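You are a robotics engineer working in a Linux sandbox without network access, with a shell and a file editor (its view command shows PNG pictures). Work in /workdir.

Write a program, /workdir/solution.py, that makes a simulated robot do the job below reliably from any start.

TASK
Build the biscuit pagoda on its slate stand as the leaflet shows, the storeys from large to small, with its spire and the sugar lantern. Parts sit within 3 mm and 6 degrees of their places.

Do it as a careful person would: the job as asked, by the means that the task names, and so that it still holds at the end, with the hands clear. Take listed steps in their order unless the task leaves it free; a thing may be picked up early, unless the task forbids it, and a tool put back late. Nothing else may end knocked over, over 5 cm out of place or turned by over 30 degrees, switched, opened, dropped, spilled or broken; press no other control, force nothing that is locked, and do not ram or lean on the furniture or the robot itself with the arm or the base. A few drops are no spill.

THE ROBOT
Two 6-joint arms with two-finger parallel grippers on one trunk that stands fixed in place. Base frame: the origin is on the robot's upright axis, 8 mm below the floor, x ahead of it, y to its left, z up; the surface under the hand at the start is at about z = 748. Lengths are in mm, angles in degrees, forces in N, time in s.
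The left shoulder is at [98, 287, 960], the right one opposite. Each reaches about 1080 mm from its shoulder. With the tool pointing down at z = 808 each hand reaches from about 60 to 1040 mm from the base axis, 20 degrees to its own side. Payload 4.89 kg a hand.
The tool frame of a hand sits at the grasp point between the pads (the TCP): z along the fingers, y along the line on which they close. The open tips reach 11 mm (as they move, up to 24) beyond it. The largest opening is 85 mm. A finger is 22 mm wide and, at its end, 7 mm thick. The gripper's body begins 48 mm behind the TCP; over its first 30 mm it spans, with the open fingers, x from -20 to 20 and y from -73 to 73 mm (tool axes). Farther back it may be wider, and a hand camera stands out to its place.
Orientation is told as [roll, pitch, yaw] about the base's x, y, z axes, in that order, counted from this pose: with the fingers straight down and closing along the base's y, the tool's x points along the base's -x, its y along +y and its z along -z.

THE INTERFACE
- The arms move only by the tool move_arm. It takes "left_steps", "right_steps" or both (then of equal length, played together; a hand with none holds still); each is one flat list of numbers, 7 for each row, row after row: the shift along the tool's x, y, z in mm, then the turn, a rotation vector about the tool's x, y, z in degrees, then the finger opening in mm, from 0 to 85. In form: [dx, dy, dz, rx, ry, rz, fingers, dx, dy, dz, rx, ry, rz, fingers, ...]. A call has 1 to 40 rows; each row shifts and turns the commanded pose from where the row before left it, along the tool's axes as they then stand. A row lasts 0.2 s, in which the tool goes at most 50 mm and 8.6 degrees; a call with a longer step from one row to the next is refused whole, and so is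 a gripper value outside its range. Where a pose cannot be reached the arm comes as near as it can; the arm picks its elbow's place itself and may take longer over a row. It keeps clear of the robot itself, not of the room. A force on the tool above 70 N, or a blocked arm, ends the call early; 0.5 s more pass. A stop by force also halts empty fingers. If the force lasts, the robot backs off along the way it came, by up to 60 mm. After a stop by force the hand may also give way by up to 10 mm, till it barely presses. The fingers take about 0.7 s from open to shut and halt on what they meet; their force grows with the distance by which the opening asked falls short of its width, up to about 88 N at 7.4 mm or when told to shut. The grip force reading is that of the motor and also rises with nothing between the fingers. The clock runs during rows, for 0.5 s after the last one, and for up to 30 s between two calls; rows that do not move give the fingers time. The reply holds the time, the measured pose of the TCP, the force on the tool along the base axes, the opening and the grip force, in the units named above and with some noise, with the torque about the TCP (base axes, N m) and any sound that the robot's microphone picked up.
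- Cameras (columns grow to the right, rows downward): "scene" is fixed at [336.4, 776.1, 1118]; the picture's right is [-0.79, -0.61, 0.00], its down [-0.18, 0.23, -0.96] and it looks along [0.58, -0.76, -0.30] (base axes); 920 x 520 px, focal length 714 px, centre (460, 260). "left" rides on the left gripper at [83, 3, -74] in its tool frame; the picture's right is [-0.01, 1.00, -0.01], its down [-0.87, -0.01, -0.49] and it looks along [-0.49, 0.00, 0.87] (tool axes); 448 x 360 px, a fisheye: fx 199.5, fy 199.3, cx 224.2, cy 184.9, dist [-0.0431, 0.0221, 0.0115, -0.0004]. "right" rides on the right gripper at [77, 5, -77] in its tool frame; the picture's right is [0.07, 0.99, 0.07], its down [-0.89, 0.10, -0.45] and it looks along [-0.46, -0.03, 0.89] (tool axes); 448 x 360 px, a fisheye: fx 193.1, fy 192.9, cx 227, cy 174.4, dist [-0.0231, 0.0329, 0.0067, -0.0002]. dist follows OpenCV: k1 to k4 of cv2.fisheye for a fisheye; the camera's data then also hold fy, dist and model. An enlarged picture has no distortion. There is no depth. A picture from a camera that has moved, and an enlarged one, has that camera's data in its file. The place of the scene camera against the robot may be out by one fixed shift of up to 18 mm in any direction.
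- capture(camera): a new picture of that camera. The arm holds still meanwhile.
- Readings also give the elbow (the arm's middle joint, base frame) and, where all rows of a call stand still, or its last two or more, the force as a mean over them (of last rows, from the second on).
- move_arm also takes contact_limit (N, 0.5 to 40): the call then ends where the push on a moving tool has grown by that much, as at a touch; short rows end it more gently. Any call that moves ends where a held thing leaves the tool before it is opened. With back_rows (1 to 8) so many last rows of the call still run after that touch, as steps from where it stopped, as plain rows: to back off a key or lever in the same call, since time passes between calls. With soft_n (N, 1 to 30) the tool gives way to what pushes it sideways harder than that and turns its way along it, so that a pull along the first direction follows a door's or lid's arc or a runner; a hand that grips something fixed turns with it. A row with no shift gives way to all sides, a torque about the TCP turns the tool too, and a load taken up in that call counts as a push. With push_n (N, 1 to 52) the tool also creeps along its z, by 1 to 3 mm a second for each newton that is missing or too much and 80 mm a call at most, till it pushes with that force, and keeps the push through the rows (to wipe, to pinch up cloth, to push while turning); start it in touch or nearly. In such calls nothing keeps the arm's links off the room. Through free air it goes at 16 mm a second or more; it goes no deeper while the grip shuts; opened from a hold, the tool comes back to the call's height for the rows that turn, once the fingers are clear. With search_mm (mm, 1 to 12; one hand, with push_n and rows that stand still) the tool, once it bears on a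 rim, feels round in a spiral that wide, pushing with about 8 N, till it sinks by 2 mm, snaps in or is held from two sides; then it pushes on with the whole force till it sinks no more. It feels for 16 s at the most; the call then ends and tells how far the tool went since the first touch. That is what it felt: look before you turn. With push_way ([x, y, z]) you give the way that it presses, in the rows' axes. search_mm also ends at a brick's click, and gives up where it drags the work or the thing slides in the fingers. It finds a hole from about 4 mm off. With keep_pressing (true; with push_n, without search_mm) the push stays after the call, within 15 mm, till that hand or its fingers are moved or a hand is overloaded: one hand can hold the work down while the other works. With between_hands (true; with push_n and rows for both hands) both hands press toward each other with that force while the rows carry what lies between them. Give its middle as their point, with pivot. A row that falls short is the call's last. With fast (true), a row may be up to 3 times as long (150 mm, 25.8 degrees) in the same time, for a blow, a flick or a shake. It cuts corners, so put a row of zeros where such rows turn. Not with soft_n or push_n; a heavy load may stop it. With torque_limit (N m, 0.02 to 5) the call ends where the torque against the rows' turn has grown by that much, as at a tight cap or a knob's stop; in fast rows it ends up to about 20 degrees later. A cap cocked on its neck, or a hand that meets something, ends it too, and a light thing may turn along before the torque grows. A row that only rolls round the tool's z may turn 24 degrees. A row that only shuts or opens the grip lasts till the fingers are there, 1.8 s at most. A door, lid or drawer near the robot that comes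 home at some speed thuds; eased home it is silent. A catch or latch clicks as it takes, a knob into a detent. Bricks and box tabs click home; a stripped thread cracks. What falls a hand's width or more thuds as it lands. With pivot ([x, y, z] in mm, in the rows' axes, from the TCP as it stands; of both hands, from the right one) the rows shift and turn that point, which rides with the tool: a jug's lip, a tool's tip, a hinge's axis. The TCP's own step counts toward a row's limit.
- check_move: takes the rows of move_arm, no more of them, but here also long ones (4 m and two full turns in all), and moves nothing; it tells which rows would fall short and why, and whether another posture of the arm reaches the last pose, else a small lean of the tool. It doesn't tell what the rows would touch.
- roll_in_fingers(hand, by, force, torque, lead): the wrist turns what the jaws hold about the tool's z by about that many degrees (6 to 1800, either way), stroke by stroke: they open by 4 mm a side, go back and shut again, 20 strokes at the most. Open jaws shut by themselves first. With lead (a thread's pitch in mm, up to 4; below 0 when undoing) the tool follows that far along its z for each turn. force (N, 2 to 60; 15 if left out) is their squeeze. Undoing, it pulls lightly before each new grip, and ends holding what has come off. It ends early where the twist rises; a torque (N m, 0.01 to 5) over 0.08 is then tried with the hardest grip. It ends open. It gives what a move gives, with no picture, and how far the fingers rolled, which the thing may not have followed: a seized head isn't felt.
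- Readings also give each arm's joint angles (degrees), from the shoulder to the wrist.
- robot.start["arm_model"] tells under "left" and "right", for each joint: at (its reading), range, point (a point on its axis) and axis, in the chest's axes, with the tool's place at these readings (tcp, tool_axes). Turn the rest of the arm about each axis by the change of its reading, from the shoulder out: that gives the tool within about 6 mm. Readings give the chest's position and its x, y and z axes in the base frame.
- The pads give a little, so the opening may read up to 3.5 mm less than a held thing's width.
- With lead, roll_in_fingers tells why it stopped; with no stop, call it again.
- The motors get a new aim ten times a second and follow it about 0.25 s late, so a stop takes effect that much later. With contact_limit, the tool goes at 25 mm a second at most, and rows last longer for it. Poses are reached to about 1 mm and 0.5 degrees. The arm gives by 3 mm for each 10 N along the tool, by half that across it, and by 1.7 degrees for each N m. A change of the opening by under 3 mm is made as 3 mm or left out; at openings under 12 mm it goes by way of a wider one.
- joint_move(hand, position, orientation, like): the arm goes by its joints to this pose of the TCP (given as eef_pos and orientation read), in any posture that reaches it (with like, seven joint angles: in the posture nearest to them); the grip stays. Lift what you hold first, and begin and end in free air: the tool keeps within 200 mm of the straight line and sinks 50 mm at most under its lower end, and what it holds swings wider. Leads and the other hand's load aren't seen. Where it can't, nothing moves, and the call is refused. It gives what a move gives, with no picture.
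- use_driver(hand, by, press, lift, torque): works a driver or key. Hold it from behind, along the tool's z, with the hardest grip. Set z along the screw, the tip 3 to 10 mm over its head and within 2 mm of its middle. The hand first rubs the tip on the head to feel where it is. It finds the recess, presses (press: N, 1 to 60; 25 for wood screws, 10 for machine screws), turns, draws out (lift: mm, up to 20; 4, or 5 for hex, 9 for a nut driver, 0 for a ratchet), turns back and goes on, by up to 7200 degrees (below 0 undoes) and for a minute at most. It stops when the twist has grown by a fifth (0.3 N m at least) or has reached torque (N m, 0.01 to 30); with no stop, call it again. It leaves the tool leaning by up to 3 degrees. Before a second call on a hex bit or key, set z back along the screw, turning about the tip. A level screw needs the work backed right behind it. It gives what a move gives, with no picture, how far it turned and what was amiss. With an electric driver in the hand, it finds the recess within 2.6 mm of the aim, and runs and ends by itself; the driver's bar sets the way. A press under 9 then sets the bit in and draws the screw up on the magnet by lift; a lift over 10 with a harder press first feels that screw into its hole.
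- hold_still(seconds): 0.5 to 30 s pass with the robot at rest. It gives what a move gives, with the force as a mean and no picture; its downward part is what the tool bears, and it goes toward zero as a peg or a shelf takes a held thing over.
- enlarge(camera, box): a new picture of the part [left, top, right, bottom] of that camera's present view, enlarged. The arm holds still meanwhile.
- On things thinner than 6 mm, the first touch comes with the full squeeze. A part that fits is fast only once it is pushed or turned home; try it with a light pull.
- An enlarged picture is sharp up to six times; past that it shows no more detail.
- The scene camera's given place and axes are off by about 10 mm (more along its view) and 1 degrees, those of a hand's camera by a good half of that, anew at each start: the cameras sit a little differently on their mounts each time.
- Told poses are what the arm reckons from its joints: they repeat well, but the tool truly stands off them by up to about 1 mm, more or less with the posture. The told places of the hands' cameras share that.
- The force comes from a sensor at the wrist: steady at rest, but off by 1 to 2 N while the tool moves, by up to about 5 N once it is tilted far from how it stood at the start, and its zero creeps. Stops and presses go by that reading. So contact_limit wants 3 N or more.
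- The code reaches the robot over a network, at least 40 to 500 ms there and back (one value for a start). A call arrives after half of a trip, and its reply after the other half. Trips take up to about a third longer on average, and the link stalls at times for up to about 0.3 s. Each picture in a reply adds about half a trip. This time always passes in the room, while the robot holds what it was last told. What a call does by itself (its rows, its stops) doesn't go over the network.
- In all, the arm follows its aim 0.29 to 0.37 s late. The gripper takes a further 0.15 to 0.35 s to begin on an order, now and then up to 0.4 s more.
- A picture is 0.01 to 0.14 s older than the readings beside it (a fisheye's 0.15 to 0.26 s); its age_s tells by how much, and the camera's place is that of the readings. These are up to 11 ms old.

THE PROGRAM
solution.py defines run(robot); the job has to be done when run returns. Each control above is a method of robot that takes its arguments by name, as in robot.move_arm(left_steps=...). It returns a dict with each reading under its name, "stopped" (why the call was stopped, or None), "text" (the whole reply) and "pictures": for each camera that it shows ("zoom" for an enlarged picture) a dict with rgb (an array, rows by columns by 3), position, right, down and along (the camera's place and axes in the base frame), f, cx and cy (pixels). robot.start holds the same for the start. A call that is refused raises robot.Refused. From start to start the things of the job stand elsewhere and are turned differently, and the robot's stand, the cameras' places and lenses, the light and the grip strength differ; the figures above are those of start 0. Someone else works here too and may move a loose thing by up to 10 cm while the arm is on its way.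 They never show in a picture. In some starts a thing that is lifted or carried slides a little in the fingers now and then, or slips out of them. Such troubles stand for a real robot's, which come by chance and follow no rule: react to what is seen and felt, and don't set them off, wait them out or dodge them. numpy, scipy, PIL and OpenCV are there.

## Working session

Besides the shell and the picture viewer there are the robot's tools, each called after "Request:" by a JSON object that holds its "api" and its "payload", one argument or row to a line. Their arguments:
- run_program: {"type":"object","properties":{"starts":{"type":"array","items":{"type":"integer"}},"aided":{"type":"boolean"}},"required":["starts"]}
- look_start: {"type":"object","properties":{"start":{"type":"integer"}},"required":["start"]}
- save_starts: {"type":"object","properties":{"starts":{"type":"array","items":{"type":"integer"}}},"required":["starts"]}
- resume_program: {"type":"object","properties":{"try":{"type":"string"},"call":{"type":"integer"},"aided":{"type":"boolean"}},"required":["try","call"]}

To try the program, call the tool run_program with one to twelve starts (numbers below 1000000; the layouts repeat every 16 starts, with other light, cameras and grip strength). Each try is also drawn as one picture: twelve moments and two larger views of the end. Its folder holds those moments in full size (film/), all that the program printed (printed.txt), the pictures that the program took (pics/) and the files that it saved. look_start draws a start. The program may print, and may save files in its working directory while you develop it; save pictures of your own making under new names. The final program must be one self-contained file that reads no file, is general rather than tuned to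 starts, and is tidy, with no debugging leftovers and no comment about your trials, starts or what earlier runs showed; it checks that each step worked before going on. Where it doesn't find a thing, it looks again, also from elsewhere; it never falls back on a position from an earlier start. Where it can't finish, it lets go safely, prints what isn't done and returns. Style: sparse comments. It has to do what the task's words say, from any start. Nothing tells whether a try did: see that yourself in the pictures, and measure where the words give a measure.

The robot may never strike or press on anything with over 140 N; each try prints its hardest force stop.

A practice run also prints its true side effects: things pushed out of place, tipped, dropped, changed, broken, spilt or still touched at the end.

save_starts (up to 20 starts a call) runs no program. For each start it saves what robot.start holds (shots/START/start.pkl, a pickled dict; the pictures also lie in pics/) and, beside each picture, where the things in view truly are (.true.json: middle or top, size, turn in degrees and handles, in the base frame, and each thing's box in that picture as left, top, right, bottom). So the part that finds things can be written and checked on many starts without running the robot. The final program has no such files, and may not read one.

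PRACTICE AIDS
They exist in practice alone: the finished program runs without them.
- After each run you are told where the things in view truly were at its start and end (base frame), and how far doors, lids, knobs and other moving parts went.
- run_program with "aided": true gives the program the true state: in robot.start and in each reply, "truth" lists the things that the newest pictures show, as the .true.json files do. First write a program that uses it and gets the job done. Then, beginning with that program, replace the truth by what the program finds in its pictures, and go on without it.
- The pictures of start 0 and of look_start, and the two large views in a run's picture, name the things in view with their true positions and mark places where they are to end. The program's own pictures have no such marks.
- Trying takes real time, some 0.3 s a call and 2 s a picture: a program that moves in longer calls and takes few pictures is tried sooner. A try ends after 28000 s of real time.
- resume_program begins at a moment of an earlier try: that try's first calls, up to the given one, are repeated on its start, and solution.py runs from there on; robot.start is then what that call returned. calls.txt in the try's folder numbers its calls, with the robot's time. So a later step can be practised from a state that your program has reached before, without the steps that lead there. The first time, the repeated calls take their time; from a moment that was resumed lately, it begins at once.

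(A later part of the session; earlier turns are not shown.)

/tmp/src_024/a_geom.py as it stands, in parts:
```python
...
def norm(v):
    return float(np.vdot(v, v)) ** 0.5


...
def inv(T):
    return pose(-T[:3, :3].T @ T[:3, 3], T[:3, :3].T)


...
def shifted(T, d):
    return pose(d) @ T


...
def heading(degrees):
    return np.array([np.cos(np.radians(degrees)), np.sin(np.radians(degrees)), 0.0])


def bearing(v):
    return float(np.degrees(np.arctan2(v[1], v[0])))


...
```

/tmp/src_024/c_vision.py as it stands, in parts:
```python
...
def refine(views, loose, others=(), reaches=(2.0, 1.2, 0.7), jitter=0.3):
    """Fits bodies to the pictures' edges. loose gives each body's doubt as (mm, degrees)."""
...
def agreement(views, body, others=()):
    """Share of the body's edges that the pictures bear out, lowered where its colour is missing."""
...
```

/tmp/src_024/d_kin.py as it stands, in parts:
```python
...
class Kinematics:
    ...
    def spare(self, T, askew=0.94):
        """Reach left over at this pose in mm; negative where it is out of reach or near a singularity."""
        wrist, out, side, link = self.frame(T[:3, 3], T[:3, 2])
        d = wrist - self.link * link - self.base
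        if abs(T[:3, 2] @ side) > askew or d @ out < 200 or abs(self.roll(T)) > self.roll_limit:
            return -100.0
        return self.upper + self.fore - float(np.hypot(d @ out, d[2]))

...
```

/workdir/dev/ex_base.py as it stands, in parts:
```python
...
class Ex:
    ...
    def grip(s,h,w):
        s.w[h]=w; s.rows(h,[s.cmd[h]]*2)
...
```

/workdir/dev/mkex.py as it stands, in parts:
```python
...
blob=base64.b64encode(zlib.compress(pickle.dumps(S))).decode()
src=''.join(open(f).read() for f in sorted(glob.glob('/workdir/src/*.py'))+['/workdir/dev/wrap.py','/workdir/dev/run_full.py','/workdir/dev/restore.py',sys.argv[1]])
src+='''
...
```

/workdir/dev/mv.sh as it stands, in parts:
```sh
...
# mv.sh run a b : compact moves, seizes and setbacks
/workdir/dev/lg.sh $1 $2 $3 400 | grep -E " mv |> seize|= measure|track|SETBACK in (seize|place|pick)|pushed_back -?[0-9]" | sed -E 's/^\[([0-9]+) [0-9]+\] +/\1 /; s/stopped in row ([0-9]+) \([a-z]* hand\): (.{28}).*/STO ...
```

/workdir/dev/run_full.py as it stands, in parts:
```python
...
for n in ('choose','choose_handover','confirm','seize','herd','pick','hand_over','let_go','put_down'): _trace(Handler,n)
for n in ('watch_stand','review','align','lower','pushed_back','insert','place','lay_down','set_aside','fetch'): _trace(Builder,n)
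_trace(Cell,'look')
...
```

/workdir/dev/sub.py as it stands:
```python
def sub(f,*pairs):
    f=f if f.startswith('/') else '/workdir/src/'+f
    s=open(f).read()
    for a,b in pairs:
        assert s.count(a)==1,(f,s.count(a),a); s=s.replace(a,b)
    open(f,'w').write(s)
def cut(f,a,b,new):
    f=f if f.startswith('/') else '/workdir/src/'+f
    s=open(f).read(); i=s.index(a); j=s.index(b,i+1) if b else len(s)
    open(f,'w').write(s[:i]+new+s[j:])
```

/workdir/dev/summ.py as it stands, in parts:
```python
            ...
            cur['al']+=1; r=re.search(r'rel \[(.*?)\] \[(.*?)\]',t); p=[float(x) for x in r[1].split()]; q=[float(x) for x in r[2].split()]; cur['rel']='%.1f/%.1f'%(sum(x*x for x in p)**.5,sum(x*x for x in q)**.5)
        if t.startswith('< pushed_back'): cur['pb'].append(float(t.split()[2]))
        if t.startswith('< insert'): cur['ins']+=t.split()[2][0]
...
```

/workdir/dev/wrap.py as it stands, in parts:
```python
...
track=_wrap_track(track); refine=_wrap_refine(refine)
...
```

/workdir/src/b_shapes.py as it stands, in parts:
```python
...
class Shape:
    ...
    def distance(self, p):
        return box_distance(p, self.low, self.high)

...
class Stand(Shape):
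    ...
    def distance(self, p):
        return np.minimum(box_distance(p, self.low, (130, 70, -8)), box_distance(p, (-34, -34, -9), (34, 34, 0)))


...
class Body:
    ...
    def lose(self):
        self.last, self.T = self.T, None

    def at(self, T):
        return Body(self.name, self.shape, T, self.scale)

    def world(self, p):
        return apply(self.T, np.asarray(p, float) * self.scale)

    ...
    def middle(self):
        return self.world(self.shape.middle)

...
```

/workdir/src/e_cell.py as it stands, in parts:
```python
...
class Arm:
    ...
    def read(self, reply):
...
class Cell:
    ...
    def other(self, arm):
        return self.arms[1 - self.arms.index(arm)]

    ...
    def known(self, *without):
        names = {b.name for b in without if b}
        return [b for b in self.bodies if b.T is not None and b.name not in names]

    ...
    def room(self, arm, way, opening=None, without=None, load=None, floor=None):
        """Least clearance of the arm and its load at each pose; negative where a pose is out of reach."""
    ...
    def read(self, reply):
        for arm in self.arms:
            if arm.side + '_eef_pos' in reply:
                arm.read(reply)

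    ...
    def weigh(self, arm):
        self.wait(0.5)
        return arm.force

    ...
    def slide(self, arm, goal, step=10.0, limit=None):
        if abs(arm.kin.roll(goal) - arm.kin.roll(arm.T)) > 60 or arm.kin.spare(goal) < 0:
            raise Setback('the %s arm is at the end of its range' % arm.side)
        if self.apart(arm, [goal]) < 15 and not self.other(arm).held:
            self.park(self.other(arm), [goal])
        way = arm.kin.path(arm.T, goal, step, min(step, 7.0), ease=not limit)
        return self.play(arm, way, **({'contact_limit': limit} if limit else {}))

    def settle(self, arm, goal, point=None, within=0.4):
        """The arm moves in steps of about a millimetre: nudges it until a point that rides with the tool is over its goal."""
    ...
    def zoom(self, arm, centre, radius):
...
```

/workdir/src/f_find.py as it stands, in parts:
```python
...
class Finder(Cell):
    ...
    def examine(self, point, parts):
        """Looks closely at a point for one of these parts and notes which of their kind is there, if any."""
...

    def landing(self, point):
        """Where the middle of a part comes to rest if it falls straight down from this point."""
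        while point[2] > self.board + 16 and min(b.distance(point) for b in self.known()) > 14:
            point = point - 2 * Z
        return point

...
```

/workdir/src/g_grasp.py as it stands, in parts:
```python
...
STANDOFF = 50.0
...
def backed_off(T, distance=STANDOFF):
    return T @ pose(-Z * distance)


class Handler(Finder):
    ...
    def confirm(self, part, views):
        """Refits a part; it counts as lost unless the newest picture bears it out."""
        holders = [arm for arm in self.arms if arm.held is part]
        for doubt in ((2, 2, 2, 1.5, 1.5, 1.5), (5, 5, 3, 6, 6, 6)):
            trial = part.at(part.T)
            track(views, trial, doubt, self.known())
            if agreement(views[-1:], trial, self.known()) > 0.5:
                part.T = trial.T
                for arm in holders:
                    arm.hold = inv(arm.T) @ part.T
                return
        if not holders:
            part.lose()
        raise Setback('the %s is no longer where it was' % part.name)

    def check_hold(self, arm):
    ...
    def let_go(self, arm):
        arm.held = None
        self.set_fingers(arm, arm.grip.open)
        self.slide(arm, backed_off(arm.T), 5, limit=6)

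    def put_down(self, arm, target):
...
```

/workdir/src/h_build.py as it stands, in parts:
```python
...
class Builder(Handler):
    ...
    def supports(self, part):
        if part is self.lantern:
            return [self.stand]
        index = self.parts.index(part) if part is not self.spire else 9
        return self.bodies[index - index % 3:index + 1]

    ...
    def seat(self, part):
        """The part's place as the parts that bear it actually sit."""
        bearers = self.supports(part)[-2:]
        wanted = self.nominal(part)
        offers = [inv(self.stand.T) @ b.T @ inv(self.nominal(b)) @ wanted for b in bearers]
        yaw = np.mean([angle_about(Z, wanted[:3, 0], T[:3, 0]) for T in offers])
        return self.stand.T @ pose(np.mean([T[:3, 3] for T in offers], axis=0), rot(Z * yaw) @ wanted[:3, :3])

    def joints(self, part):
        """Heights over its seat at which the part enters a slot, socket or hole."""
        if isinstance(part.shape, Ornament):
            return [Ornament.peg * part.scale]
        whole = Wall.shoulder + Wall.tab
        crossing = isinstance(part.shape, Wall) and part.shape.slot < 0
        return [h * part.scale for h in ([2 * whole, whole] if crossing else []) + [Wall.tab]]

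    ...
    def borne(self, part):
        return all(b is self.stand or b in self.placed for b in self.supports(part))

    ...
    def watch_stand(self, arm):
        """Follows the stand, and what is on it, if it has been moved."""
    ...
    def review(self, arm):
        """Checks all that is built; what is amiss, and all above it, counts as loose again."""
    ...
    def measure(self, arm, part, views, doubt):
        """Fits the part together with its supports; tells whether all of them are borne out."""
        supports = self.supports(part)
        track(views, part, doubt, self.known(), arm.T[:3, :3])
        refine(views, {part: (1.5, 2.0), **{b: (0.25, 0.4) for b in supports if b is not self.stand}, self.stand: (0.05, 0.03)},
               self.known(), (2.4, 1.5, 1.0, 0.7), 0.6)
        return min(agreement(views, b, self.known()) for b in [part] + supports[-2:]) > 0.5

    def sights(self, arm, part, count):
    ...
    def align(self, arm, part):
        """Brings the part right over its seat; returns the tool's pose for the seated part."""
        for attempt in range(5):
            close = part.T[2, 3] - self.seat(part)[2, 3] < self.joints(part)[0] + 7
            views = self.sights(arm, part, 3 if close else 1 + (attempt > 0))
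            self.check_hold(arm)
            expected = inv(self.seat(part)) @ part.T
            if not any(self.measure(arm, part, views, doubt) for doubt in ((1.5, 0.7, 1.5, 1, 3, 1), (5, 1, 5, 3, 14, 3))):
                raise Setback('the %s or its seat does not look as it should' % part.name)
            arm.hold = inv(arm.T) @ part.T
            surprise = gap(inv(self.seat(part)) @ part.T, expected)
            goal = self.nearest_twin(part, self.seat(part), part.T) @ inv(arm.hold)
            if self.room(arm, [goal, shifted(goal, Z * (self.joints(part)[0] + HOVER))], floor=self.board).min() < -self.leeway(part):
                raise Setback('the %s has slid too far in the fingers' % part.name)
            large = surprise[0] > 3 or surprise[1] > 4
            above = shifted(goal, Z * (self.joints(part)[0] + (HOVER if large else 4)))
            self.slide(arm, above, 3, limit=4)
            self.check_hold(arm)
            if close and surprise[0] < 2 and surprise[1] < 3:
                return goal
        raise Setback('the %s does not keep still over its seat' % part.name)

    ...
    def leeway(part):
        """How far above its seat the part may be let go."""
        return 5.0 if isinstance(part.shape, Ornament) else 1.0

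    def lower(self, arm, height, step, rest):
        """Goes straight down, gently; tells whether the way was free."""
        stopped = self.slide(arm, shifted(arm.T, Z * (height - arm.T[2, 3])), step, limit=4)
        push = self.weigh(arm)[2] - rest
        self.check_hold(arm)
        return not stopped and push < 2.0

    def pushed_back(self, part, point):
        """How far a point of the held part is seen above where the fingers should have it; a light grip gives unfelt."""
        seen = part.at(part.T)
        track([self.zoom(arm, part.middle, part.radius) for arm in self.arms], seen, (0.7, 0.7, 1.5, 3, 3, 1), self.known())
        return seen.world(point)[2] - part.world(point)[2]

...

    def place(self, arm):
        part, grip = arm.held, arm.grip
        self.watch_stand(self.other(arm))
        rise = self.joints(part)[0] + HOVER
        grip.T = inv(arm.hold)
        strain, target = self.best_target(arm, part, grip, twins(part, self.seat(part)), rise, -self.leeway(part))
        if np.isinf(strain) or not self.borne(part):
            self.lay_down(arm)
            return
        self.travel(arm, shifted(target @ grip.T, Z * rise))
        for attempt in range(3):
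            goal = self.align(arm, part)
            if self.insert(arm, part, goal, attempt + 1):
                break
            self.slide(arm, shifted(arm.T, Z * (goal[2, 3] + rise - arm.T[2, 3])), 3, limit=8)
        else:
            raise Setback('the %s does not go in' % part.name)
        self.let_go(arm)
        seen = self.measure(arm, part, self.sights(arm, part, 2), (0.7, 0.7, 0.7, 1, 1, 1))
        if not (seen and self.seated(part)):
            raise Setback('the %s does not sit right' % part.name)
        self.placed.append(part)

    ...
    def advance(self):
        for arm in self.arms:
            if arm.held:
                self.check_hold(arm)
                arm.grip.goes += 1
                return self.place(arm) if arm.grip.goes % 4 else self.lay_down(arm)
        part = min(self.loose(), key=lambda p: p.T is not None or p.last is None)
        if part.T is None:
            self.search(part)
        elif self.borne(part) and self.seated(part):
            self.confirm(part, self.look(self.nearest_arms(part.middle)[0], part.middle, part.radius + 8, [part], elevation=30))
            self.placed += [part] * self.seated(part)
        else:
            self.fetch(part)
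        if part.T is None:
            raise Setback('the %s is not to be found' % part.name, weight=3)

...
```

```bash
cd /workdir && cat > /tmp/e.py <<'E'
exec(open('/workdir/dev/sub.py').read())
cut('h_build.py','    def pushed_back(','    def place(','''    def probe(self, arm, height, rest):
        """Creeps down until the tool is below this height or is resisted; tells whether it got there."""
        for _ in range(3):
            if not self.lower(arm, height - 0.6, 0.6, rest) or arm.T[2, 3] < height:
                break
        return arm.T[2, 3] < height

    def strayed(self, part, point):
        """How far a point of the held part is seen off where the fingers should have it; a light grip gives unfelt."""
        seen, base, *walls = (b.at(b.T) for b in [part] + self.supports(part))
        views = [self.zoom(arm, part.middle, part.radius) for arm in self.arms]
        track(views, seen, (0.7, 0.7, 1.5, 3, 3, 1), self.known())
        refine(views, {seen: (1.0, 2.0), base: (0.05, 0.03), **dict.fromkeys(walls, (0.5, 1.0))}, self.known(), jitter=0.6)
        return seen.world(point) - part.world(point)

    def insert(self, arm, part, goal, rings):
        """Lowers the part joint by joint, feeling around on so many rings where it bears on a rim."""
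        rest, aim = self.weigh(arm)[2], np.zeros(3)
        yaw = bearing(self.stand.T[:3, 0])
        around = [r * heading(yaw + a + b) for r, b in ((0.7, 0), (1.0, 45), (1.4, 0))[:rings] for a in (0, 180, 90, 270)]
        for joint, mouth in zip(self.joints(part), part.shape.low[2] * np.array([1, 0, 1])):
            nudges = [aim] + [aim + d for d in around]
            while True:
                nudge = nudges.pop(0)
                above = shifted(goal, nudge + Z * (joint + 2))
                if not self.lower(arm, above[2, 3], 1.5, rest):
                    return False
                self.settle(arm, above, part.world(Z * mouth), 0.2)
                entered = self.probe(arm, above[2, 3] - 4.5, rest)
                stray = self.strayed(part, Z * mouth)
                if stray[2] > 1.1 or not (entered or nudges):
                    return False
                if entered:
                    break
                nudges.sort(key=lambda n: norm(n + stray))
                self.slide(arm, above, 2)
            aim = (nudge - stray) * (0.5, 0.5, 0)
        short = max(-0.3, 0.3 - self.room(arm, [goal], floor=self.board)[0])
        self.lower(arm, goal[2, 3] + short, 0.6, rest)
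        return arm.T[2, 3] - goal[2, 3] < self.leeway(part) + 1.5

''')
sub('h_build.py',
('''        return min(agreement(views, b, self.known()) for b in [part] + supports[-2:]) > 0.5
''','''        borne_out = [agreement(views, b, self.known()) > 0.5 for b in [part] + supports[-2:]]
        if borne_out[0] and arm.held:
            arm.hold = inv(arm.T) @ part.T
        return all(borne_out)
'''),
('''            arm.hold = inv(arm.T) @ part.T
            surprise''','''            surprise'''),
('''        self.watch_stand(self.other(arm))
        rise''','''        self.watch_stand(self.other(arm))
        if grip.goes > 1:
            self.review(self.other(arm))
        rise'''),
('''            self.search(part)
''','''            self.search(part, [self.seat(part)] if part.last is not None and self.borne(part) else [])
'''))
sub('g_grasp.py',
('''        self.slide(arm, backed_off(arm.T), 5, limit=6)
''','''        ways = [backed_off(arm.T, distance) for distance in np.linspace(STANDOFF, 0, 6)]
        self.slide(arm, max(ways, key=lambda T: min(arm.kin.spare(T), 4)), 5, limit=6)
'''),
('''            part.lose()
            self.let_go(arm)
''','''            part.T = shifted(part.T, -Z * self.fall(part))
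            part.lose()
            self.let_go(arm)
'''))
cut('f_find.py','    def landing(','        for attempt in range(3):','''    def fall(self, part):
        """How far the part would fall straight down from where it is."""
        others = self.known(part)
        depths = np.arange(0, part.middle[2] - self.board - 16, 2)
        return 2.0 * np.cumprod(np.min([b.distance(part.middle - np.outer(depths, Z)) for b in others], axis=0) > 14).sum()

    def search(self, wanted, places):
        """Looks for a part where it was last and in these places, then all over the table, along with any others that are missing."""
        for T in places if wanted.last is None else [wanted.last, *places]:
            if wanted.T is None:
                with contextlib.suppress(Setback):
                    self.examine(wanted.at(T).middle, [wanted])
        wanted.last = None
''')
sub('/workdir/dev/run_full.py',("'pushed_back'","'probe','strayed'"))
sub('/workdir/dev/summ.py',("t.startswith('< pushed_back'): cur['pb'].append(float(t.split()[2]))","t.startswith('< strayed'): cur['pb'].append(float(t.split(']')[0].split()[-1]))"))
sub('/workdir/dev/mv.sh',('pushed_back -?[0-9]','< strayed|< probe'))
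E
python /tmp/e.py; sed -n '/def fall/,$p' src/f_find.py; python dev/tr.py 030_start3 spire 2>&1 | tail -5; python dev/tr.py 024_start17 spire | tail
```

```text
    def fall(self, part):
        """How far the part would fall straight down from where it is."""
        others = self.known(part)
        depths = np.arange(0, part.middle[2] - self.board - 16, 2)
        return 2.0 * np.cumprod(np.min([b.distance(part.middle - np.outer(depths, Z)) for b in others], axis=0) > 14).sum()

    def search(self, wanted, places):
        """Looks for a part where it was last and in these places, then all over the table, along with any others that are missing."""
        for T in places if wanted.last is None else [wanted.last, *places]:
            if wanted.T is None:
                with contextlib.suppress(Setback):
                    self.examine(wanted.at(T).middle, [wanted])
        wanted.last = None
        for attempt in range(3):
            if all(part.T is not None for part in self.parts) or attempt == 2 and wanted.T is not None:
                return
            views = [view for arm in self.arms[::-1] for view in self.survey(arm, attempt)]
            for part in self.loose() if attempt else []:
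                if part.T is not None:
                    nearest = sorted(views, key=lambda v: norm(v.eye - part.middle))[:4]
                    if agreement(nearest, part, self.known()) < 0.3:
                        part.lose()
            for kind in (Roof, Wall, Ornament):
                self.hunt(views, kind)
            plan = lattice((*WORK_LOW, self.board + 13), (*WORK_HIGH, self.board + 13), 2)[:, :, 0]
            wood = ndimage.binary_opening(votes(views, 'tan', plan, self.known()) > 0.6, iterations=2)
            wood &= ndimage.binary_erosion(table_top(views, plan - 24 * Z), iterations=16)
            self.bumps = [Body('holders', Bumps(wood, 2.0, 4.0), pose(plan[0, 0]))] if wood.any() else []
            self.back = max([self.back] + [b.middle[0] + 60 for b in self.known() if not isinstance(b.shape, Ornament)])


1024 gilded chocolate spire [771.0, 1.0, 756.0] -54.0 96
1035 gilded chocolate spire [771.0, 1.0, 776.0] -54.0 96
1041 gilded chocolate spire [850.0, 31.0, 757.0] 20.0 96
1119 gilded chocolate spire [849.0, 31.0, 776.0] 20.0 96
1125 gilded chocolate spire [1091.0, 55.0, 745.0] 83.0 96
10 gilded chocolate spire [1022.0, -221.0, 776.0] 101.0 0
879 gilded chocolate spire [1022.0, -221.0, 796.0] 101.0 1
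885 gilded chocolate spire [954.0, -94.0, 757.0] -119.0 96
911 gilded chocolate spire [953.0, -93.0, 773.0] -31.0 97
916 gilded chocolate spire [791.0, 84.0, 1026.0] 14.0 2
922 gilded chocolate spire [765.0, 75.0, 989.0] 48.0 75
928 gilded chocolate spire [754.0, 74.0, 970.0] 176.0 136
934 gilded chocolate spire [496.0, 6.0, 5.0] -91.0 96
```

```bash
cd /workdir && (python dev/mock.py 0 2 > /tmp/m1 2>&1 & python dev/mock.py 11 14 > /tmp/m2 2>&1; wait; cat /tmp/m1 /tmp/m2); cat src/*.py dev/wrap.py dev/run_full.py > solution.py; python -c "import ast;ast.parse(open('solution.py').read())"
```

```text
0 11 lwu:L0/0 lwd:L0/0 lr:L24/24 mwu:L0/0 mwd:L0/0 mr:R29/30 swu:L0/0 swd:L0/0 sr:L0/0 sl:R14/15 s:L0/0 calls 460 rows 2710 pics 168 20s
2 11 lwu:L0/0 lwd:L0/0 lr:R29/29 mwu:L14/14 mwd:L0/0 mr:R29/29 swu:L14/14 swd:L10/10 sr:L18/18 sl:R59/59(7s) s:L7/90 calls 452 rows 2761 pics 168 30s
11 11 lwu:L0/0 lwd:L0/0 lr:R6/6 mwu:L0/0 mwd:L0/0 mr:R12/11 swu:L0/0 swd:L0/0 sr:L12/11 sl:R27/59 s:R14/15(5s) calls 456 rows 2677 pics 169 25s
14 11 lwu:L0/0 lwd:L0/0 lr:R6/6 mwu:L0/0 mwd:L0/0 mr:R0/0 swu:L0/0 swd:L0/0 sr:R0/0 sl:R27/59 s:R6/90 calls 457 rows 2803 pics 169 23s
```

Request:
{"api": "run_program", "payload": {
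  "starts": [20,59,21,25,26,28,45,31,75,19],
  "aided": true
}}

```text
start 20: the program ran to its end; ended at 1758 s after 939 calls; force stops 0; side effects: none; picture: runs/031_start20/film.png
truly, at the start (base frame, mm): slate pagoda stand middle [871.0, 90.0, 758.0], turned 99.0 degrees; large wall biscuit middle [942.0, 385.0, 780.0], turned -100.0 degrees; large chocolate roof middle [932.0, -120.0, 759.0], turned 14.0 degrees; large wall biscuit middle [737.0, 293.0, 780.0], turned -100.0 degrees; middle wall biscuit middle [829.0, 277.0, 780.0], turned -100.0 degrees; small wall biscuit middle [920.0, 260.0, 780.0], turned -100.0 degrees; middle chocolate roof middle [905.0, -288.0, 759.0], turned 71.0 degrees; small wall biscuit middle [851.0, 401.0, 780.0], turned -100.0 degrees; small chocolate roof middle [762.0, -113.0, 759.0], turned -18.0 degrees; middle wall biscuit middle [760.0, 417.0, 780.0], turned -100.0 degrees; gilded chocolate spire middle [811.0, -396.0, 773.0], turned -64.0 degrees; sugar lantern middle [695.0, -304.0, 779.0], turned -131.0 degrees; ornament holder middle [774.0, -274.0, 754.0], turned -90.0 degrees; biscuit holder middle [840.0, 339.0, 753.0], turned 80.0 degrees
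truly, at the end (base frame, mm): slate pagoda stand middle [871.0, 90.0, 758.0], turned 99.0 degrees; large wall biscuit middle [875.0, 66.0, 790.0], turned -171.0 degrees; large chocolate roof middle [875.0, 65.0, 823.0], turned 9.0 degrees; large wall biscuit middle [875.0, 65.0, 790.0], turned 99.0 degrees; middle wall biscuit middle [876.0, 65.0, 856.0], turned -171.0 degrees; small wall biscuit middle [875.0, 65.0, 922.0], turned -82.0 degrees; middle chocolate roof middle [875.0, 65.0, 889.0], turned 98.0 degrees; small wall biscuit middle [876.0, 64.0, 922.0], turned -172.0 degrees; small chocolate roof middle [876.0, 65.0, 955.0], turned 8.0 degrees; middle wall biscuit middle [876.0, 65.0, 856.0], turned 98.0 degrees; gilded chocolate spire middle [876.0, 64.0, 995.0], turned -44.0 degrees; sugar lantern middle [893.0, 167.0, 782.0], turned -127.0 degrees; ornament holder middle [774.0, -274.0, 754.0], turned -90.0 degrees; biscuit holder middle [840.0, 339.0, 753.0], turned 80.0 degrees
The pagoda is built, with its spire and lantern.
calls 939 clock 1758.3 cpu 118

start 59: the program ran to its end; ended at 1165 s after 563 calls; force stops 0; side effects: pagoda walla broken; picture: runs/031_start59/film.png
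truly, at the start (base frame, mm): slate pagoda stand middle [794.0, 67.0, 770.0], turned -171.0 degrees; large wall biscuit middle [781.0, 382.0, 793.0], turned 6.0 degrees; large chocolate roof middle [930.0, -164.0, 771.0], turned -177.0 degrees; large wall biscuit middle [930.0, 209.0, 793.0], turned 6.0 degrees; middle wall biscuit middle [919.0, 302.0, 793.0], turned 6.0 degrees; small wall biscuit middle [909.0, 396.0, 793.0], turned 6.0 degrees; middle chocolate roof middle [916.0, -324.0, 771.0], turned -87.0 degrees; small wall biscuit middle [792.0, 288.0, 793.0], turned 6.0 degrees; small chocolate roof middle [784.0, -171.0, 771.0], turned 154.0 degrees; middle wall biscuit middle [802.0, 195.0, 793.0], turned 6.0 degrees; gilded chocolate spire middle [773.0, -400.0, 797.0], turned 71.0 degrees; sugar lantern middle [653.0, -222.0, 760.0], turned 91.0 degrees; biscuit holder middle [856.0, 295.0, 765.0], turned -174.0 degrees; ornament holder middle [773.0, -333.0, 766.0], turned -92.0 degrees
truly, at the end (base frame, mm): slate pagoda stand middle [794.0, 67.0, 770.0], turned -171.0 degrees; large wall biscuit middle [781.0, 382.0, 793.0], turned 6.0 degrees; large chocolate roof middle [930.0, -164.0, 771.0], turned -177.0 degrees; large wall biscuit middle [819.0, 71.0, 803.0], turned 9.0 degrees; middle wall biscuit middle [919.0, 302.0, 793.0], turned 6.0 degrees; small wall biscuit middle [909.0, 396.0, 793.0], turned 6.0 degrees; middle chocolate roof middle [916.0, -324.0, 771.0], turned -87.0 degrees; small wall biscuit middle [792.0, 288.0, 793.0], turned 6.0 degrees; small chocolate roof middle [784.0, -171.0, 771.0], turned 154.0 degrees; middle wall biscuit middle [802.0, 195.0, 793.0], turned 6.0 degrees; gilded chocolate spire middle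 [773.0, -400.0, 797.0], turned 71.0 degrees; sugar lantern middle [653.0, -222.0, 760.0], turned 91.0 degrees; ornament holder middle [773.0, -333.0, 766.0], turned -92.0 degrees; biscuit holder middle [856.0, 295.0, 765.0], turned -174.0 degrees
Setback: the large wall, slot up does not sit right.
Setback: the large wall, slot up is no longer where it was.
Setback: the fingers did not get hold of the large wall, slot up.
Setback: the large wall, slot up is no longer where it was.
Setback: the large wall, slot up is no longer where it was.
Setback: the large wall, slot up is no longer where it was.
Setback: the large wall, slot up is no longer where it was.
Setback: the large wall, slot up is no longer where it was.
Setback: the fingers did not get hold of the large wall, slot up.
Setback: the fingers did not get hold of the large wall, slot up.
Not in place: large wall, slot up; large wall, slot down; large roof; middle wall, slot up; middle wall, slot down; middle roof; small wall, slot up; small wall, slot down; small roof; sugar lantern; spire.
calls 563 clock 1165.2 cpu 176

start 21: the program ran to its end; ended at 1739 s after 947 calls; force stops 0; side effects: none; picture: runs/031_start21/film.png
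truly, at the start (base frame, mm): slate pagoda stand middle [785.0, 113.0, 753.0], turned 157.0 degrees; large wall biscuit middle [959.0, 384.0, 775.0], turned -102.0 degrees; large chocolate roof middle [948.0, -108.0, 754.0], turned 177.0 degrees; large wall biscuit middle [755.0, 300.0, 775.0], turned -102.0 degrees; middle wall biscuit middle [844.0, 281.0, 775.0], turned -102.0 degrees; small wall biscuit middle [933.0, 262.0, 775.0], turned -102.0 degrees; middle chocolate roof middle [936.0, -297.0, 754.0], turned 150.0 degrees; small wall biscuit middle [870.0, 403.0, 775.0], turned -102.0 degrees; small chocolate roof middle [770.0, -132.0, 754.0], turned -93.0 degrees; middle wall biscuit middle [781.0, 422.0, 775.0], turned -102.0 degrees; gilded chocolate spire middle [846.0, -219.0, 780.0], turned 28.0 degrees; sugar lantern middle [894.0, -355.0, 774.0], turned 106.0 degrees; biscuit holder middle [857.0, 342.0, 748.0], turned 78.0 degrees; ornament holder middle [789.0, -274.0, 750.0], turned -88.0 degrees
truly, at the end (base frame, mm): slate pagoda stand middle [785.0, 113.0, 753.0], turned 157.0 degrees; large wall biscuit middle [807.0, 104.0, 785.0], turned -112.0 degrees; large chocolate roof middle [807.0, 104.0, 817.0], turned -112.0 degrees; large wall biscuit middle [807.0, 104.0, 785.0], turned 158.0 degrees; middle wall biscuit middle [806.0, 104.0, 850.0], turned 68.0 degrees; small wall biscuit middle [806.0, 104.0, 915.0], turned 158.0 degrees; middle chocolate roof middle [806.0, 104.0, 882.0], turned -112.0 degrees; small wall biscuit middle [806.0, 104.0, 915.0], turned 68.0 degrees; small chocolate roof middle [805.0, 104.0, 947.0], turned -112.0 degrees; middle wall biscuit middle [806.0, 104.0, 850.0], turned 158.0 degrees; gilded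 chocolate spire middle [806.0, 104.0, 986.0], turned 64.0 degrees; sugar lantern middle [732.0, 171.0, 778.0], turned 136.0 degrees; ornament holder middle [789.0, -274.0, 750.0], turned -88.0 degrees; biscuit holder middle [857.0, 342.0, 748.0], turned 78.0 degrees
The pagoda is built, with its spire and lantern.
calls 947 clock 1738.4 cpu 120

start 25: the program ran to its end; ended at 1930 s after 938 calls; force stops 0; side effects: none; picture: runs/031_start25/film.png
truly, at the start (base frame, mm): slate pagoda stand middle [838.0, 58.0, 768.0], turned -92.0 degrees; large wall biscuit middle [938.0, 404.0, 790.0], turned -98.0 degrees; large chocolate roof middle [952.0, -116.0, 769.0], turned -117.0 degrees; large wall biscuit middle [747.0, 309.0, 790.0], turned -98.0 degrees; middle wall biscuit middle [834.0, 297.0, 790.0], turned -98.0 degrees; small wall biscuit middle [921.0, 284.0, 790.0], turned -98.0 degrees; middle chocolate roof middle [949.0, -279.0, 769.0], turned 79.0 degrees; small wall biscuit middle [851.0, 416.0, 790.0], turned -98.0 degrees; small chocolate roof middle [765.0, -153.0, 769.0], turned -96.0 degrees; middle wall biscuit middle [763.0, 428.0, 790.0], turned -98.0 degrees; gilded chocolate spire middle [821.0, -202.0, 794.0], turned 88.0 degrees; sugar lantern middle [783.0, -346.0, 792.0], turned 99.0 degrees; ornament holder middle [757.0, -297.0, 765.0], turned -91.0 degrees; biscuit holder middle [842.0, 356.0, 764.0], turned 82.0 degrees; white prep board middle [860.0, 69.0, 751.0], turned -89.0 degrees
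truly, at the end (base frame, mm): slate pagoda stand middle [838.0, 58.0, 768.0], turned -92.0 degrees; large wall biscuit middle [839.0, 81.0, 799.0], turned 178.0 degrees; large chocolate roof middle [839.0, 81.0, 830.0], turned 178.0 degrees; large wall biscuit middle [839.0, 81.0, 799.0], turned 88.0 degrees; middle wall biscuit middle [839.0, 81.0, 862.0], turned 179.0 degrees; small wall biscuit middle [839.0, 82.0, 925.0], turned 89.0 degrees; middle chocolate roof middle [838.0, 82.0, 893.0], turned 89.0 degrees; small wall biscuit middle [839.0, 82.0, 925.0], turned 178.0 degrees; small chocolate roof middle [838.0, 82.0, 957.0], turned -92.0 degrees; middle wall biscuit middle [839.0, 82.0, 862.0], turned 89.0 degrees; gilded chocolate spire middle [838.0, 82.0, 994.0], turned 112.0 degrees; sugar lantern middle [803.0, -10.0, 792.0], turned 147.0 degrees; ornament holder middle [757.0, -297.0, 765.0], turned -91.0 degrees; biscuit holder middle [842.0, 356.0, 764.0], turned 82.0 degrees
The pagoda is built, with its spire and lantern.
calls 938 clock 1929.5 cpu 107

start 26: the program ran to its end; ended at 1821 s after 933 calls; force stops 0; side effects: none; picture: runs/031_start26/film.png
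truly, at the start (base frame, mm): slate pagoda stand middle [834.0, 17.0, 766.0], turned -102.0 degrees; large wall biscuit middle [973.0, 335.0, 788.0], turned -88.0 degrees; large chocolate roof middle [950.0, -196.0, 767.0], turned 84.0 degrees; large wall biscuit middle [792.0, 201.0, 788.0], turned -88.0 degrees; middle wall biscuit middle [885.0, 205.0, 788.0], turned -88.0 degrees; small wall biscuit middle [978.0, 208.0, 788.0], turned -88.0 degrees; middle chocolate roof middle [958.0, -351.0, 767.0], turned -9.0 degrees; small wall biscuit middle [880.0, 332.0, 788.0], turned -88.0 degrees; small chocolate roof middle [796.0, -176.0, 767.0], turned 157.0 degrees; middle wall biscuit middle [787.0, 328.0, 788.0], turned -88.0 degrees; gilded chocolate spire middle [743.0, -420.0, 793.0], turned -118.0 degrees; sugar lantern middle [723.0, -310.0, 787.0], turned -128.0 degrees; ornament holder middle [803.0, -332.0, 762.0], turned -90.0 degrees
truly, at the end (base frame, mm): slate pagoda stand middle [834.0, 17.0, 766.0], turned -102.0 degrees; large wall biscuit middle [838.0, 41.0, 798.0], turned -12.0 degrees; large chocolate roof middle [838.0, 40.0, 831.0], turned 78.0 degrees; large wall biscuit middle [838.0, 40.0, 798.0], turned -102.0 degrees; middle wall biscuit middle [838.0, 40.0, 864.0], turned -12.0 degrees; small wall biscuit middle [839.0, 40.0, 931.0], turned -101.0 degrees; middle chocolate roof middle [839.0, 40.0, 897.0], turned -11.0 degrees; small wall biscuit middle [839.0, 40.0, 931.0], turned 168.0 degrees; small chocolate roof middle [839.0, 40.0, 964.0], turned 169.0 degrees; middle wall biscuit middle [839.0, 40.0, 864.0], turned -101.0 degrees; gilded chocolate spire middle [839.0, 40.0, 1003.0], turned -81.0 degrees; sugar lantern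 middle [786.0, -47.0, 791.0], turned -96.0 degrees; ornament holder middle [803.0, -332.0, 762.0], turned -90.0 degrees
The pagoda is built, with its spire and lantern.
calls 933 clock 1821.1 cpu 103

start 28: the program ran to its end; ended at 1738 s after 925 calls; force stops 0; side effects: none; picture: runs/031_start28/film.png
truly, at the start (base frame, mm): slate pagoda stand middle [764.0, 144.0, 773.0], turned -179.0 degrees; large wall biscuit middle [740.0, 333.0, 794.0], turned 84.0 degrees; large chocolate roof middle [925.0, -63.0, 774.0], turned 79.0 degrees; large wall biscuit middle [930.0, 434.0, 794.0], turned 84.0 degrees; middle wall biscuit middle [842.0, 444.0, 794.0], turned 84.0 degrees; small wall biscuit middle [753.0, 453.0, 794.0], turned 84.0 degrees; middle chocolate roof middle [906.0, -215.0, 774.0], turned 105.0 degrees; small wall biscuit middle [829.0, 323.0, 794.0], turned 84.0 degrees; small chocolate roof middle [767.0, -56.0, 774.0], turned 174.0 degrees; middle wall biscuit middle [917.0, 313.0, 794.0], turned 84.0 degrees; gilded chocolate spire middle [694.0, -151.0, 798.0], turned -13.0 degrees; sugar lantern middle [750.0, -282.0, 793.0], turned -69.0 degrees; ornament holder middle [769.0, -206.0, 769.0], turned -90.0 degrees
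truly, at the end (base frame, mm): slate pagoda stand middle [764.0, 144.0, 773.0], turned -179.0 degrees; large wall biscuit middle [787.0, 144.0, 804.0], turned -89.0 degrees; large chocolate roof middle [787.0, 144.0, 835.0], turned 91.0 degrees; large wall biscuit middle [787.0, 144.0, 804.0], turned 1.0 degrees; middle wall biscuit middle [787.0, 143.0, 867.0], turned -89.0 degrees; small wall biscuit middle [786.0, 143.0, 931.0], turned 1.0 degrees; middle chocolate roof middle [786.0, 143.0, 899.0], turned 91.0 degrees; small wall biscuit middle [786.0, 143.0, 931.0], turned -89.0 degrees; small chocolate roof middle [786.0, 144.0, 962.0], turned -179.0 degrees; middle wall biscuit middle [787.0, 143.0, 867.0], turned 1.0 degrees; gilded chocolate spire middle [787.0, 143.0, 1000.0], turned 14.0 degrees; sugar lantern middle [694.0, 175.0, 797.0], turned -25.0 degrees; ornament holder middle [769.0, -206.0, 769.0], turned -90.0 degrees; biscuit holder middle [835.0, 383.0, 768.0], turned -96.0 degrees
The pagoda is built, with its spire and lantern.
calls 925 clock 1737.5 cpu 103

start 45: the program ran to its end; ended at 1782 s after 987 calls; force stops 0; side effects: none; picture: runs/031_start45/film.png
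truly, at the start (base frame, mm): slate pagoda stand middle [874.0, 74.0, 770.0], turned 171.0 degrees; large wall biscuit middle [916.0, 443.0, 791.0], turned -74.0 degrees; large chocolate roof middle [949.0, -104.0, 771.0], turned -172.0 degrees; large wall biscuit middle [780.0, 280.0, 791.0], turned -74.0 degrees; middle wall biscuit middle [864.0, 303.0, 791.0], turned -74.0 degrees; small wall biscuit middle [949.0, 327.0, 791.0], turned 106.0 degrees; middle chocolate roof middle [963.0, -251.0, 771.0], turned 160.0 degrees; small wall biscuit middle [832.0, 419.0, 791.0], turned -74.0 degrees; small chocolate roof middle [798.0, -87.0, 771.0], turned 71.0 degrees; middle wall biscuit middle [747.0, 395.0, 791.0], turned -74.0 degrees; gilded chocolate spire middle [748.0, -250.0, 795.0], turned -16.0 degrees; sugar lantern middle [1050.0, -249.0, 790.0], turned 10.0 degrees; ornament holder middle [806.0, -245.0, 767.0], turned -86.0 degrees
truly, at the end (base frame, mm): slate pagoda stand middle [874.0, 74.0, 770.0], turned 171.0 degrees; large wall biscuit middle [897.0, 70.0, 800.0], turned -100.0 degrees; large chocolate roof middle [897.0, 70.0, 832.0], turned 170.0 degrees; large wall biscuit middle [897.0, 70.0, 800.0], turned -10.0 degrees; middle wall biscuit middle [897.0, 70.0, 863.0], turned -100.0 degrees; small wall biscuit middle [896.0, 69.0, 926.0], turned 170.0 degrees; middle chocolate roof middle [897.0, 69.0, 894.0], turned 170.0 degrees; small wall biscuit middle [896.0, 70.0, 926.0], turned -100.0 degrees; small chocolate roof middle [896.0, 70.0, 957.0], turned 80.0 degrees; middle wall biscuit middle [897.0, 70.0, 863.0], turned -10.0 degrees; gilded chocolate spire middle [897.0, 69.0, 995.0], turned 0.0 degrees; sugar lantern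 middle [811.0, 116.0, 793.0], turned 26.0 degrees; ornament holder middle [806.0, -245.0, 767.0], turned -86.0 degrees; biscuit holder middle [848.0, 361.0, 765.0], turned 106.0 degrees
The pagoda is built, with its spire and lantern.
calls 987 clock 1781.6 cpu 125

start 31: the program ran to its end; ended at 1699 s after 965 calls; force stops 0; side effects: none; picture: runs/031_start31/film.png
truly, at the start (base frame, mm): slate pagoda stand middle [750.0, 170.0, 772.0], turned -152.0 degrees; large wall biscuit middle [738.0, 330.0, 793.0], turned 97.0 degrees; large chocolate roof middle [921.0, -1.0, 773.0], turned 78.0 degrees; large wall biscuit middle [898.0, 471.0, 793.0], turned 97.0 degrees; middle wall biscuit middle [810.0, 460.0, 793.0], turned 97.0 degrees; small wall biscuit middle [723.0, 449.0, 793.0], turned 97.0 degrees; middle chocolate roof middle [920.0, -158.0, 773.0], turned 142.0 degrees; small wall biscuit middle [825.0, 341.0, 793.0], turned 97.0 degrees; small chocolate roof middle [752.0, -45.0, 773.0], turned 87.0 degrees; middle wall biscuit middle [913.0, 352.0, 793.0], turned 97.0 degrees; gilded chocolate spire middle [712.0, -155.0, 797.0], turned -124.0 degrees; sugar lantern middle [824.0, -150.0, 792.0], turned 142.0 degrees; ornament holder middle [768.0, -175.0, 768.0], turned -88.0 degrees; biscuit holder middle [818.0, 401.0, 767.0], turned -83.0 degrees; white prep board middle [830.0, 167.0, 755.0], turned -88.0 degrees
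truly, at the end (base frame, mm): slate pagoda stand middle [750.0, 170.0, 772.0], turned -152.0 degrees; large wall biscuit middle [770.0, 181.0, 802.0], turned -61.0 degrees; large chocolate roof middle [770.0, 181.0, 834.0], turned 118.0 degrees; large wall biscuit middle [771.0, 182.0, 802.0], turned 29.0 degrees; middle wall biscuit middle [770.0, 182.0, 865.0], turned -62.0 degrees; small wall biscuit middle [769.0, 182.0, 928.0], turned 29.0 degrees; middle chocolate roof middle [769.0, 182.0, 897.0], turned 118.0 degrees; small wall biscuit middle [769.0, 182.0, 928.0], turned 119.0 degrees; small chocolate roof middle [769.0, 182.0, 960.0], turned 119.0 degrees; middle wall biscuit middle [770.0, 182.0, 865.0], turned -152.0 degrees; gilded chocolate spire middle [769.0, 182.0, 997.0], turned -96.0 degrees; sugar lantern middle [674.0, 166.0, 795.0], turned 111.0 degrees; ornament holder middle [768.0, -175.0, 768.0], turned -88.0 degrees; biscuit holder middle [818.0, 401.0, 767.0], turned -83.0 degrees
The pagoda is built, with its spire and lantern.
calls 965 clock 1699.2 cpu 104

start 75: the program ran to its end; ended at 2368 s after 1117 calls; force stops 0; side effects: none; picture: runs/031_start75/film.png
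truly, at the start (base frame, mm): slate pagoda stand middle [794.0, 67.0, 770.0], turned -171.0 degrees; large wall biscuit middle [781.0, 382.0, 793.0], turned 6.0 degrees; large chocolate roof middle [930.0, -164.0, 771.0], turned -177.0 degrees; large wall biscuit middle [930.0, 209.0, 793.0], turned 6.0 degrees; middle wall biscuit middle [919.0, 302.0, 793.0], turned 6.0 degrees; small wall biscuit middle [909.0, 396.0, 793.0], turned 6.0 degrees; middle chocolate roof middle [916.0, -324.0, 771.0], turned -87.0 degrees; small wall biscuit middle [792.0, 288.0, 793.0], turned 6.0 degrees; small chocolate roof middle [784.0, -171.0, 771.0], turned 154.0 degrees; middle wall biscuit middle [802.0, 195.0, 793.0], turned 6.0 degrees; gilded chocolate spire middle [773.0, -400.0, 797.0], turned 71.0 degrees; sugar lantern middle [631.0, -234.0, 760.0], turned 101.0 degrees; ornament holder middle [773.0, -333.0, 766.0], turned -92.0 degrees
truly, at the end (base frame, mm): slate pagoda stand middle [794.0, 67.0, 770.0], turned -171.0 degrees; large wall biscuit middle [819.0, 71.0, 802.0], turned 99.0 degrees; large chocolate roof middle [818.0, 71.0, 836.0], turned -171.0 degrees; large wall biscuit middle [819.0, 71.0, 802.0], turned 9.0 degrees; middle wall biscuit middle [819.0, 71.0, 870.0], turned -81.0 degrees; small wall biscuit middle [818.0, 71.0, 937.0], turned 9.0 degrees; middle chocolate roof middle [818.0, 71.0, 903.0], turned -81.0 degrees; small wall biscuit middle [818.0, 72.0, 937.0], turned -81.0 degrees; small chocolate roof middle [818.0, 71.0, 971.0], turned 99.0 degrees; middle wall biscuit middle [818.0, 71.0, 870.0], turned 9.0 degrees; gilded chocolate spire middle [817.0, 71.0, 1011.0], turned 156.0 degrees; sugar lantern middle [716.0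, 91.0, 795.0], turned -168.0 degrees; ornament holder middle [773.0, -333.0, 766.0], turned -92.0 degrees; biscuit holder middle [856.0, 295.0, 765.0], turned -174.0 degrees
Setback: the fingers did not get hold of the small roof.
Setback: the small roof is no longer where it was.
The pagoda is built, with its spire and lantern.
calls 1117 clock 2367.9 cpu 153

start 19: the program ran to its end; ended at 2043 s after 963 calls; force stops 0; side effects: none; picture: runs/031_start19/film.png
truly, at the start (base frame, mm): slate pagoda stand middle [812.0, 184.0, 760.0], turned -80.0 degrees; large wall biscuit middle [870.0, 567.0, 782.0], turned -61.0 degrees; large chocolate roof middle [925.0, -3.0, 761.0], turned -96.0 degrees; large wall biscuit middle [773.0, 370.0, 782.0], turned -61.0 degrees; middle wall biscuit middle [852.0, 414.0, 782.0], turned -61.0 degrees; small wall biscuit middle [931.0, 459.0, 782.0], turned -61.0 degrees; middle chocolate roof middle [924.0, -145.0, 761.0], turned 179.0 degrees; small wall biscuit middle [791.0, 522.0, 782.0], turned -61.0 degrees; small chocolate roof middle [774.0, 3.0, 761.0], turned 102.0 degrees; middle wall biscuit middle [712.0, 478.0, 782.0], turned -61.0 degrees; gilded chocolate spire middle [824.0, -201.0, 786.0], turned -76.0 degrees; sugar lantern middle [748.0, -198.0, 784.0], turned -40.0 degrees; ornament holder middle [772.0, -144.0, 757.0], turned 38.0 degrees; biscuit holder middle [822.0, 468.0, 755.0], turned 119.0 degrees
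truly, at the end (base frame, mm): slate pagoda stand middle [812.0, 184.0, 760.0], turned -80.0 degrees; large wall biscuit middle [808.0, 207.0, 791.0], turned 9.0 degrees; large chocolate roof middle [808.0, 207.0, 824.0], turned -81.0 degrees; large wall biscuit middle [808.0, 207.0, 791.0], turned -80.0 degrees; middle wall biscuit middle [809.0, 206.0, 856.0], turned 9.0 degrees; small wall biscuit middle [809.0, 206.0, 921.0], turned -80.0 degrees; middle chocolate roof middle [809.0, 206.0, 889.0], turned -170.0 degrees; small wall biscuit middle [809.0, 206.0, 921.0], turned 10.0 degrees; small chocolate roof middle [809.0, 206.0, 953.0], turned 100.0 degrees; middle wall biscuit middle [808.0, 206.0, 856.0], turned -81.0 degrees; gilded chocolate spire middle [809.0, 206.0, 992.0], turned -52.0 degrees; sugar lantern middle [791.0, 108.0, 784.0], turned 15.0 degrees; ornament holder middle [772.0, -144.0, 757.0], turned 38.0 degrees; biscuit holder middle [822.0, 468.0, 755.0], turned 119.0 degrees
The pagoda is built, with its spire and lantern.
calls 963 clock 2042.8 cpu 118
```

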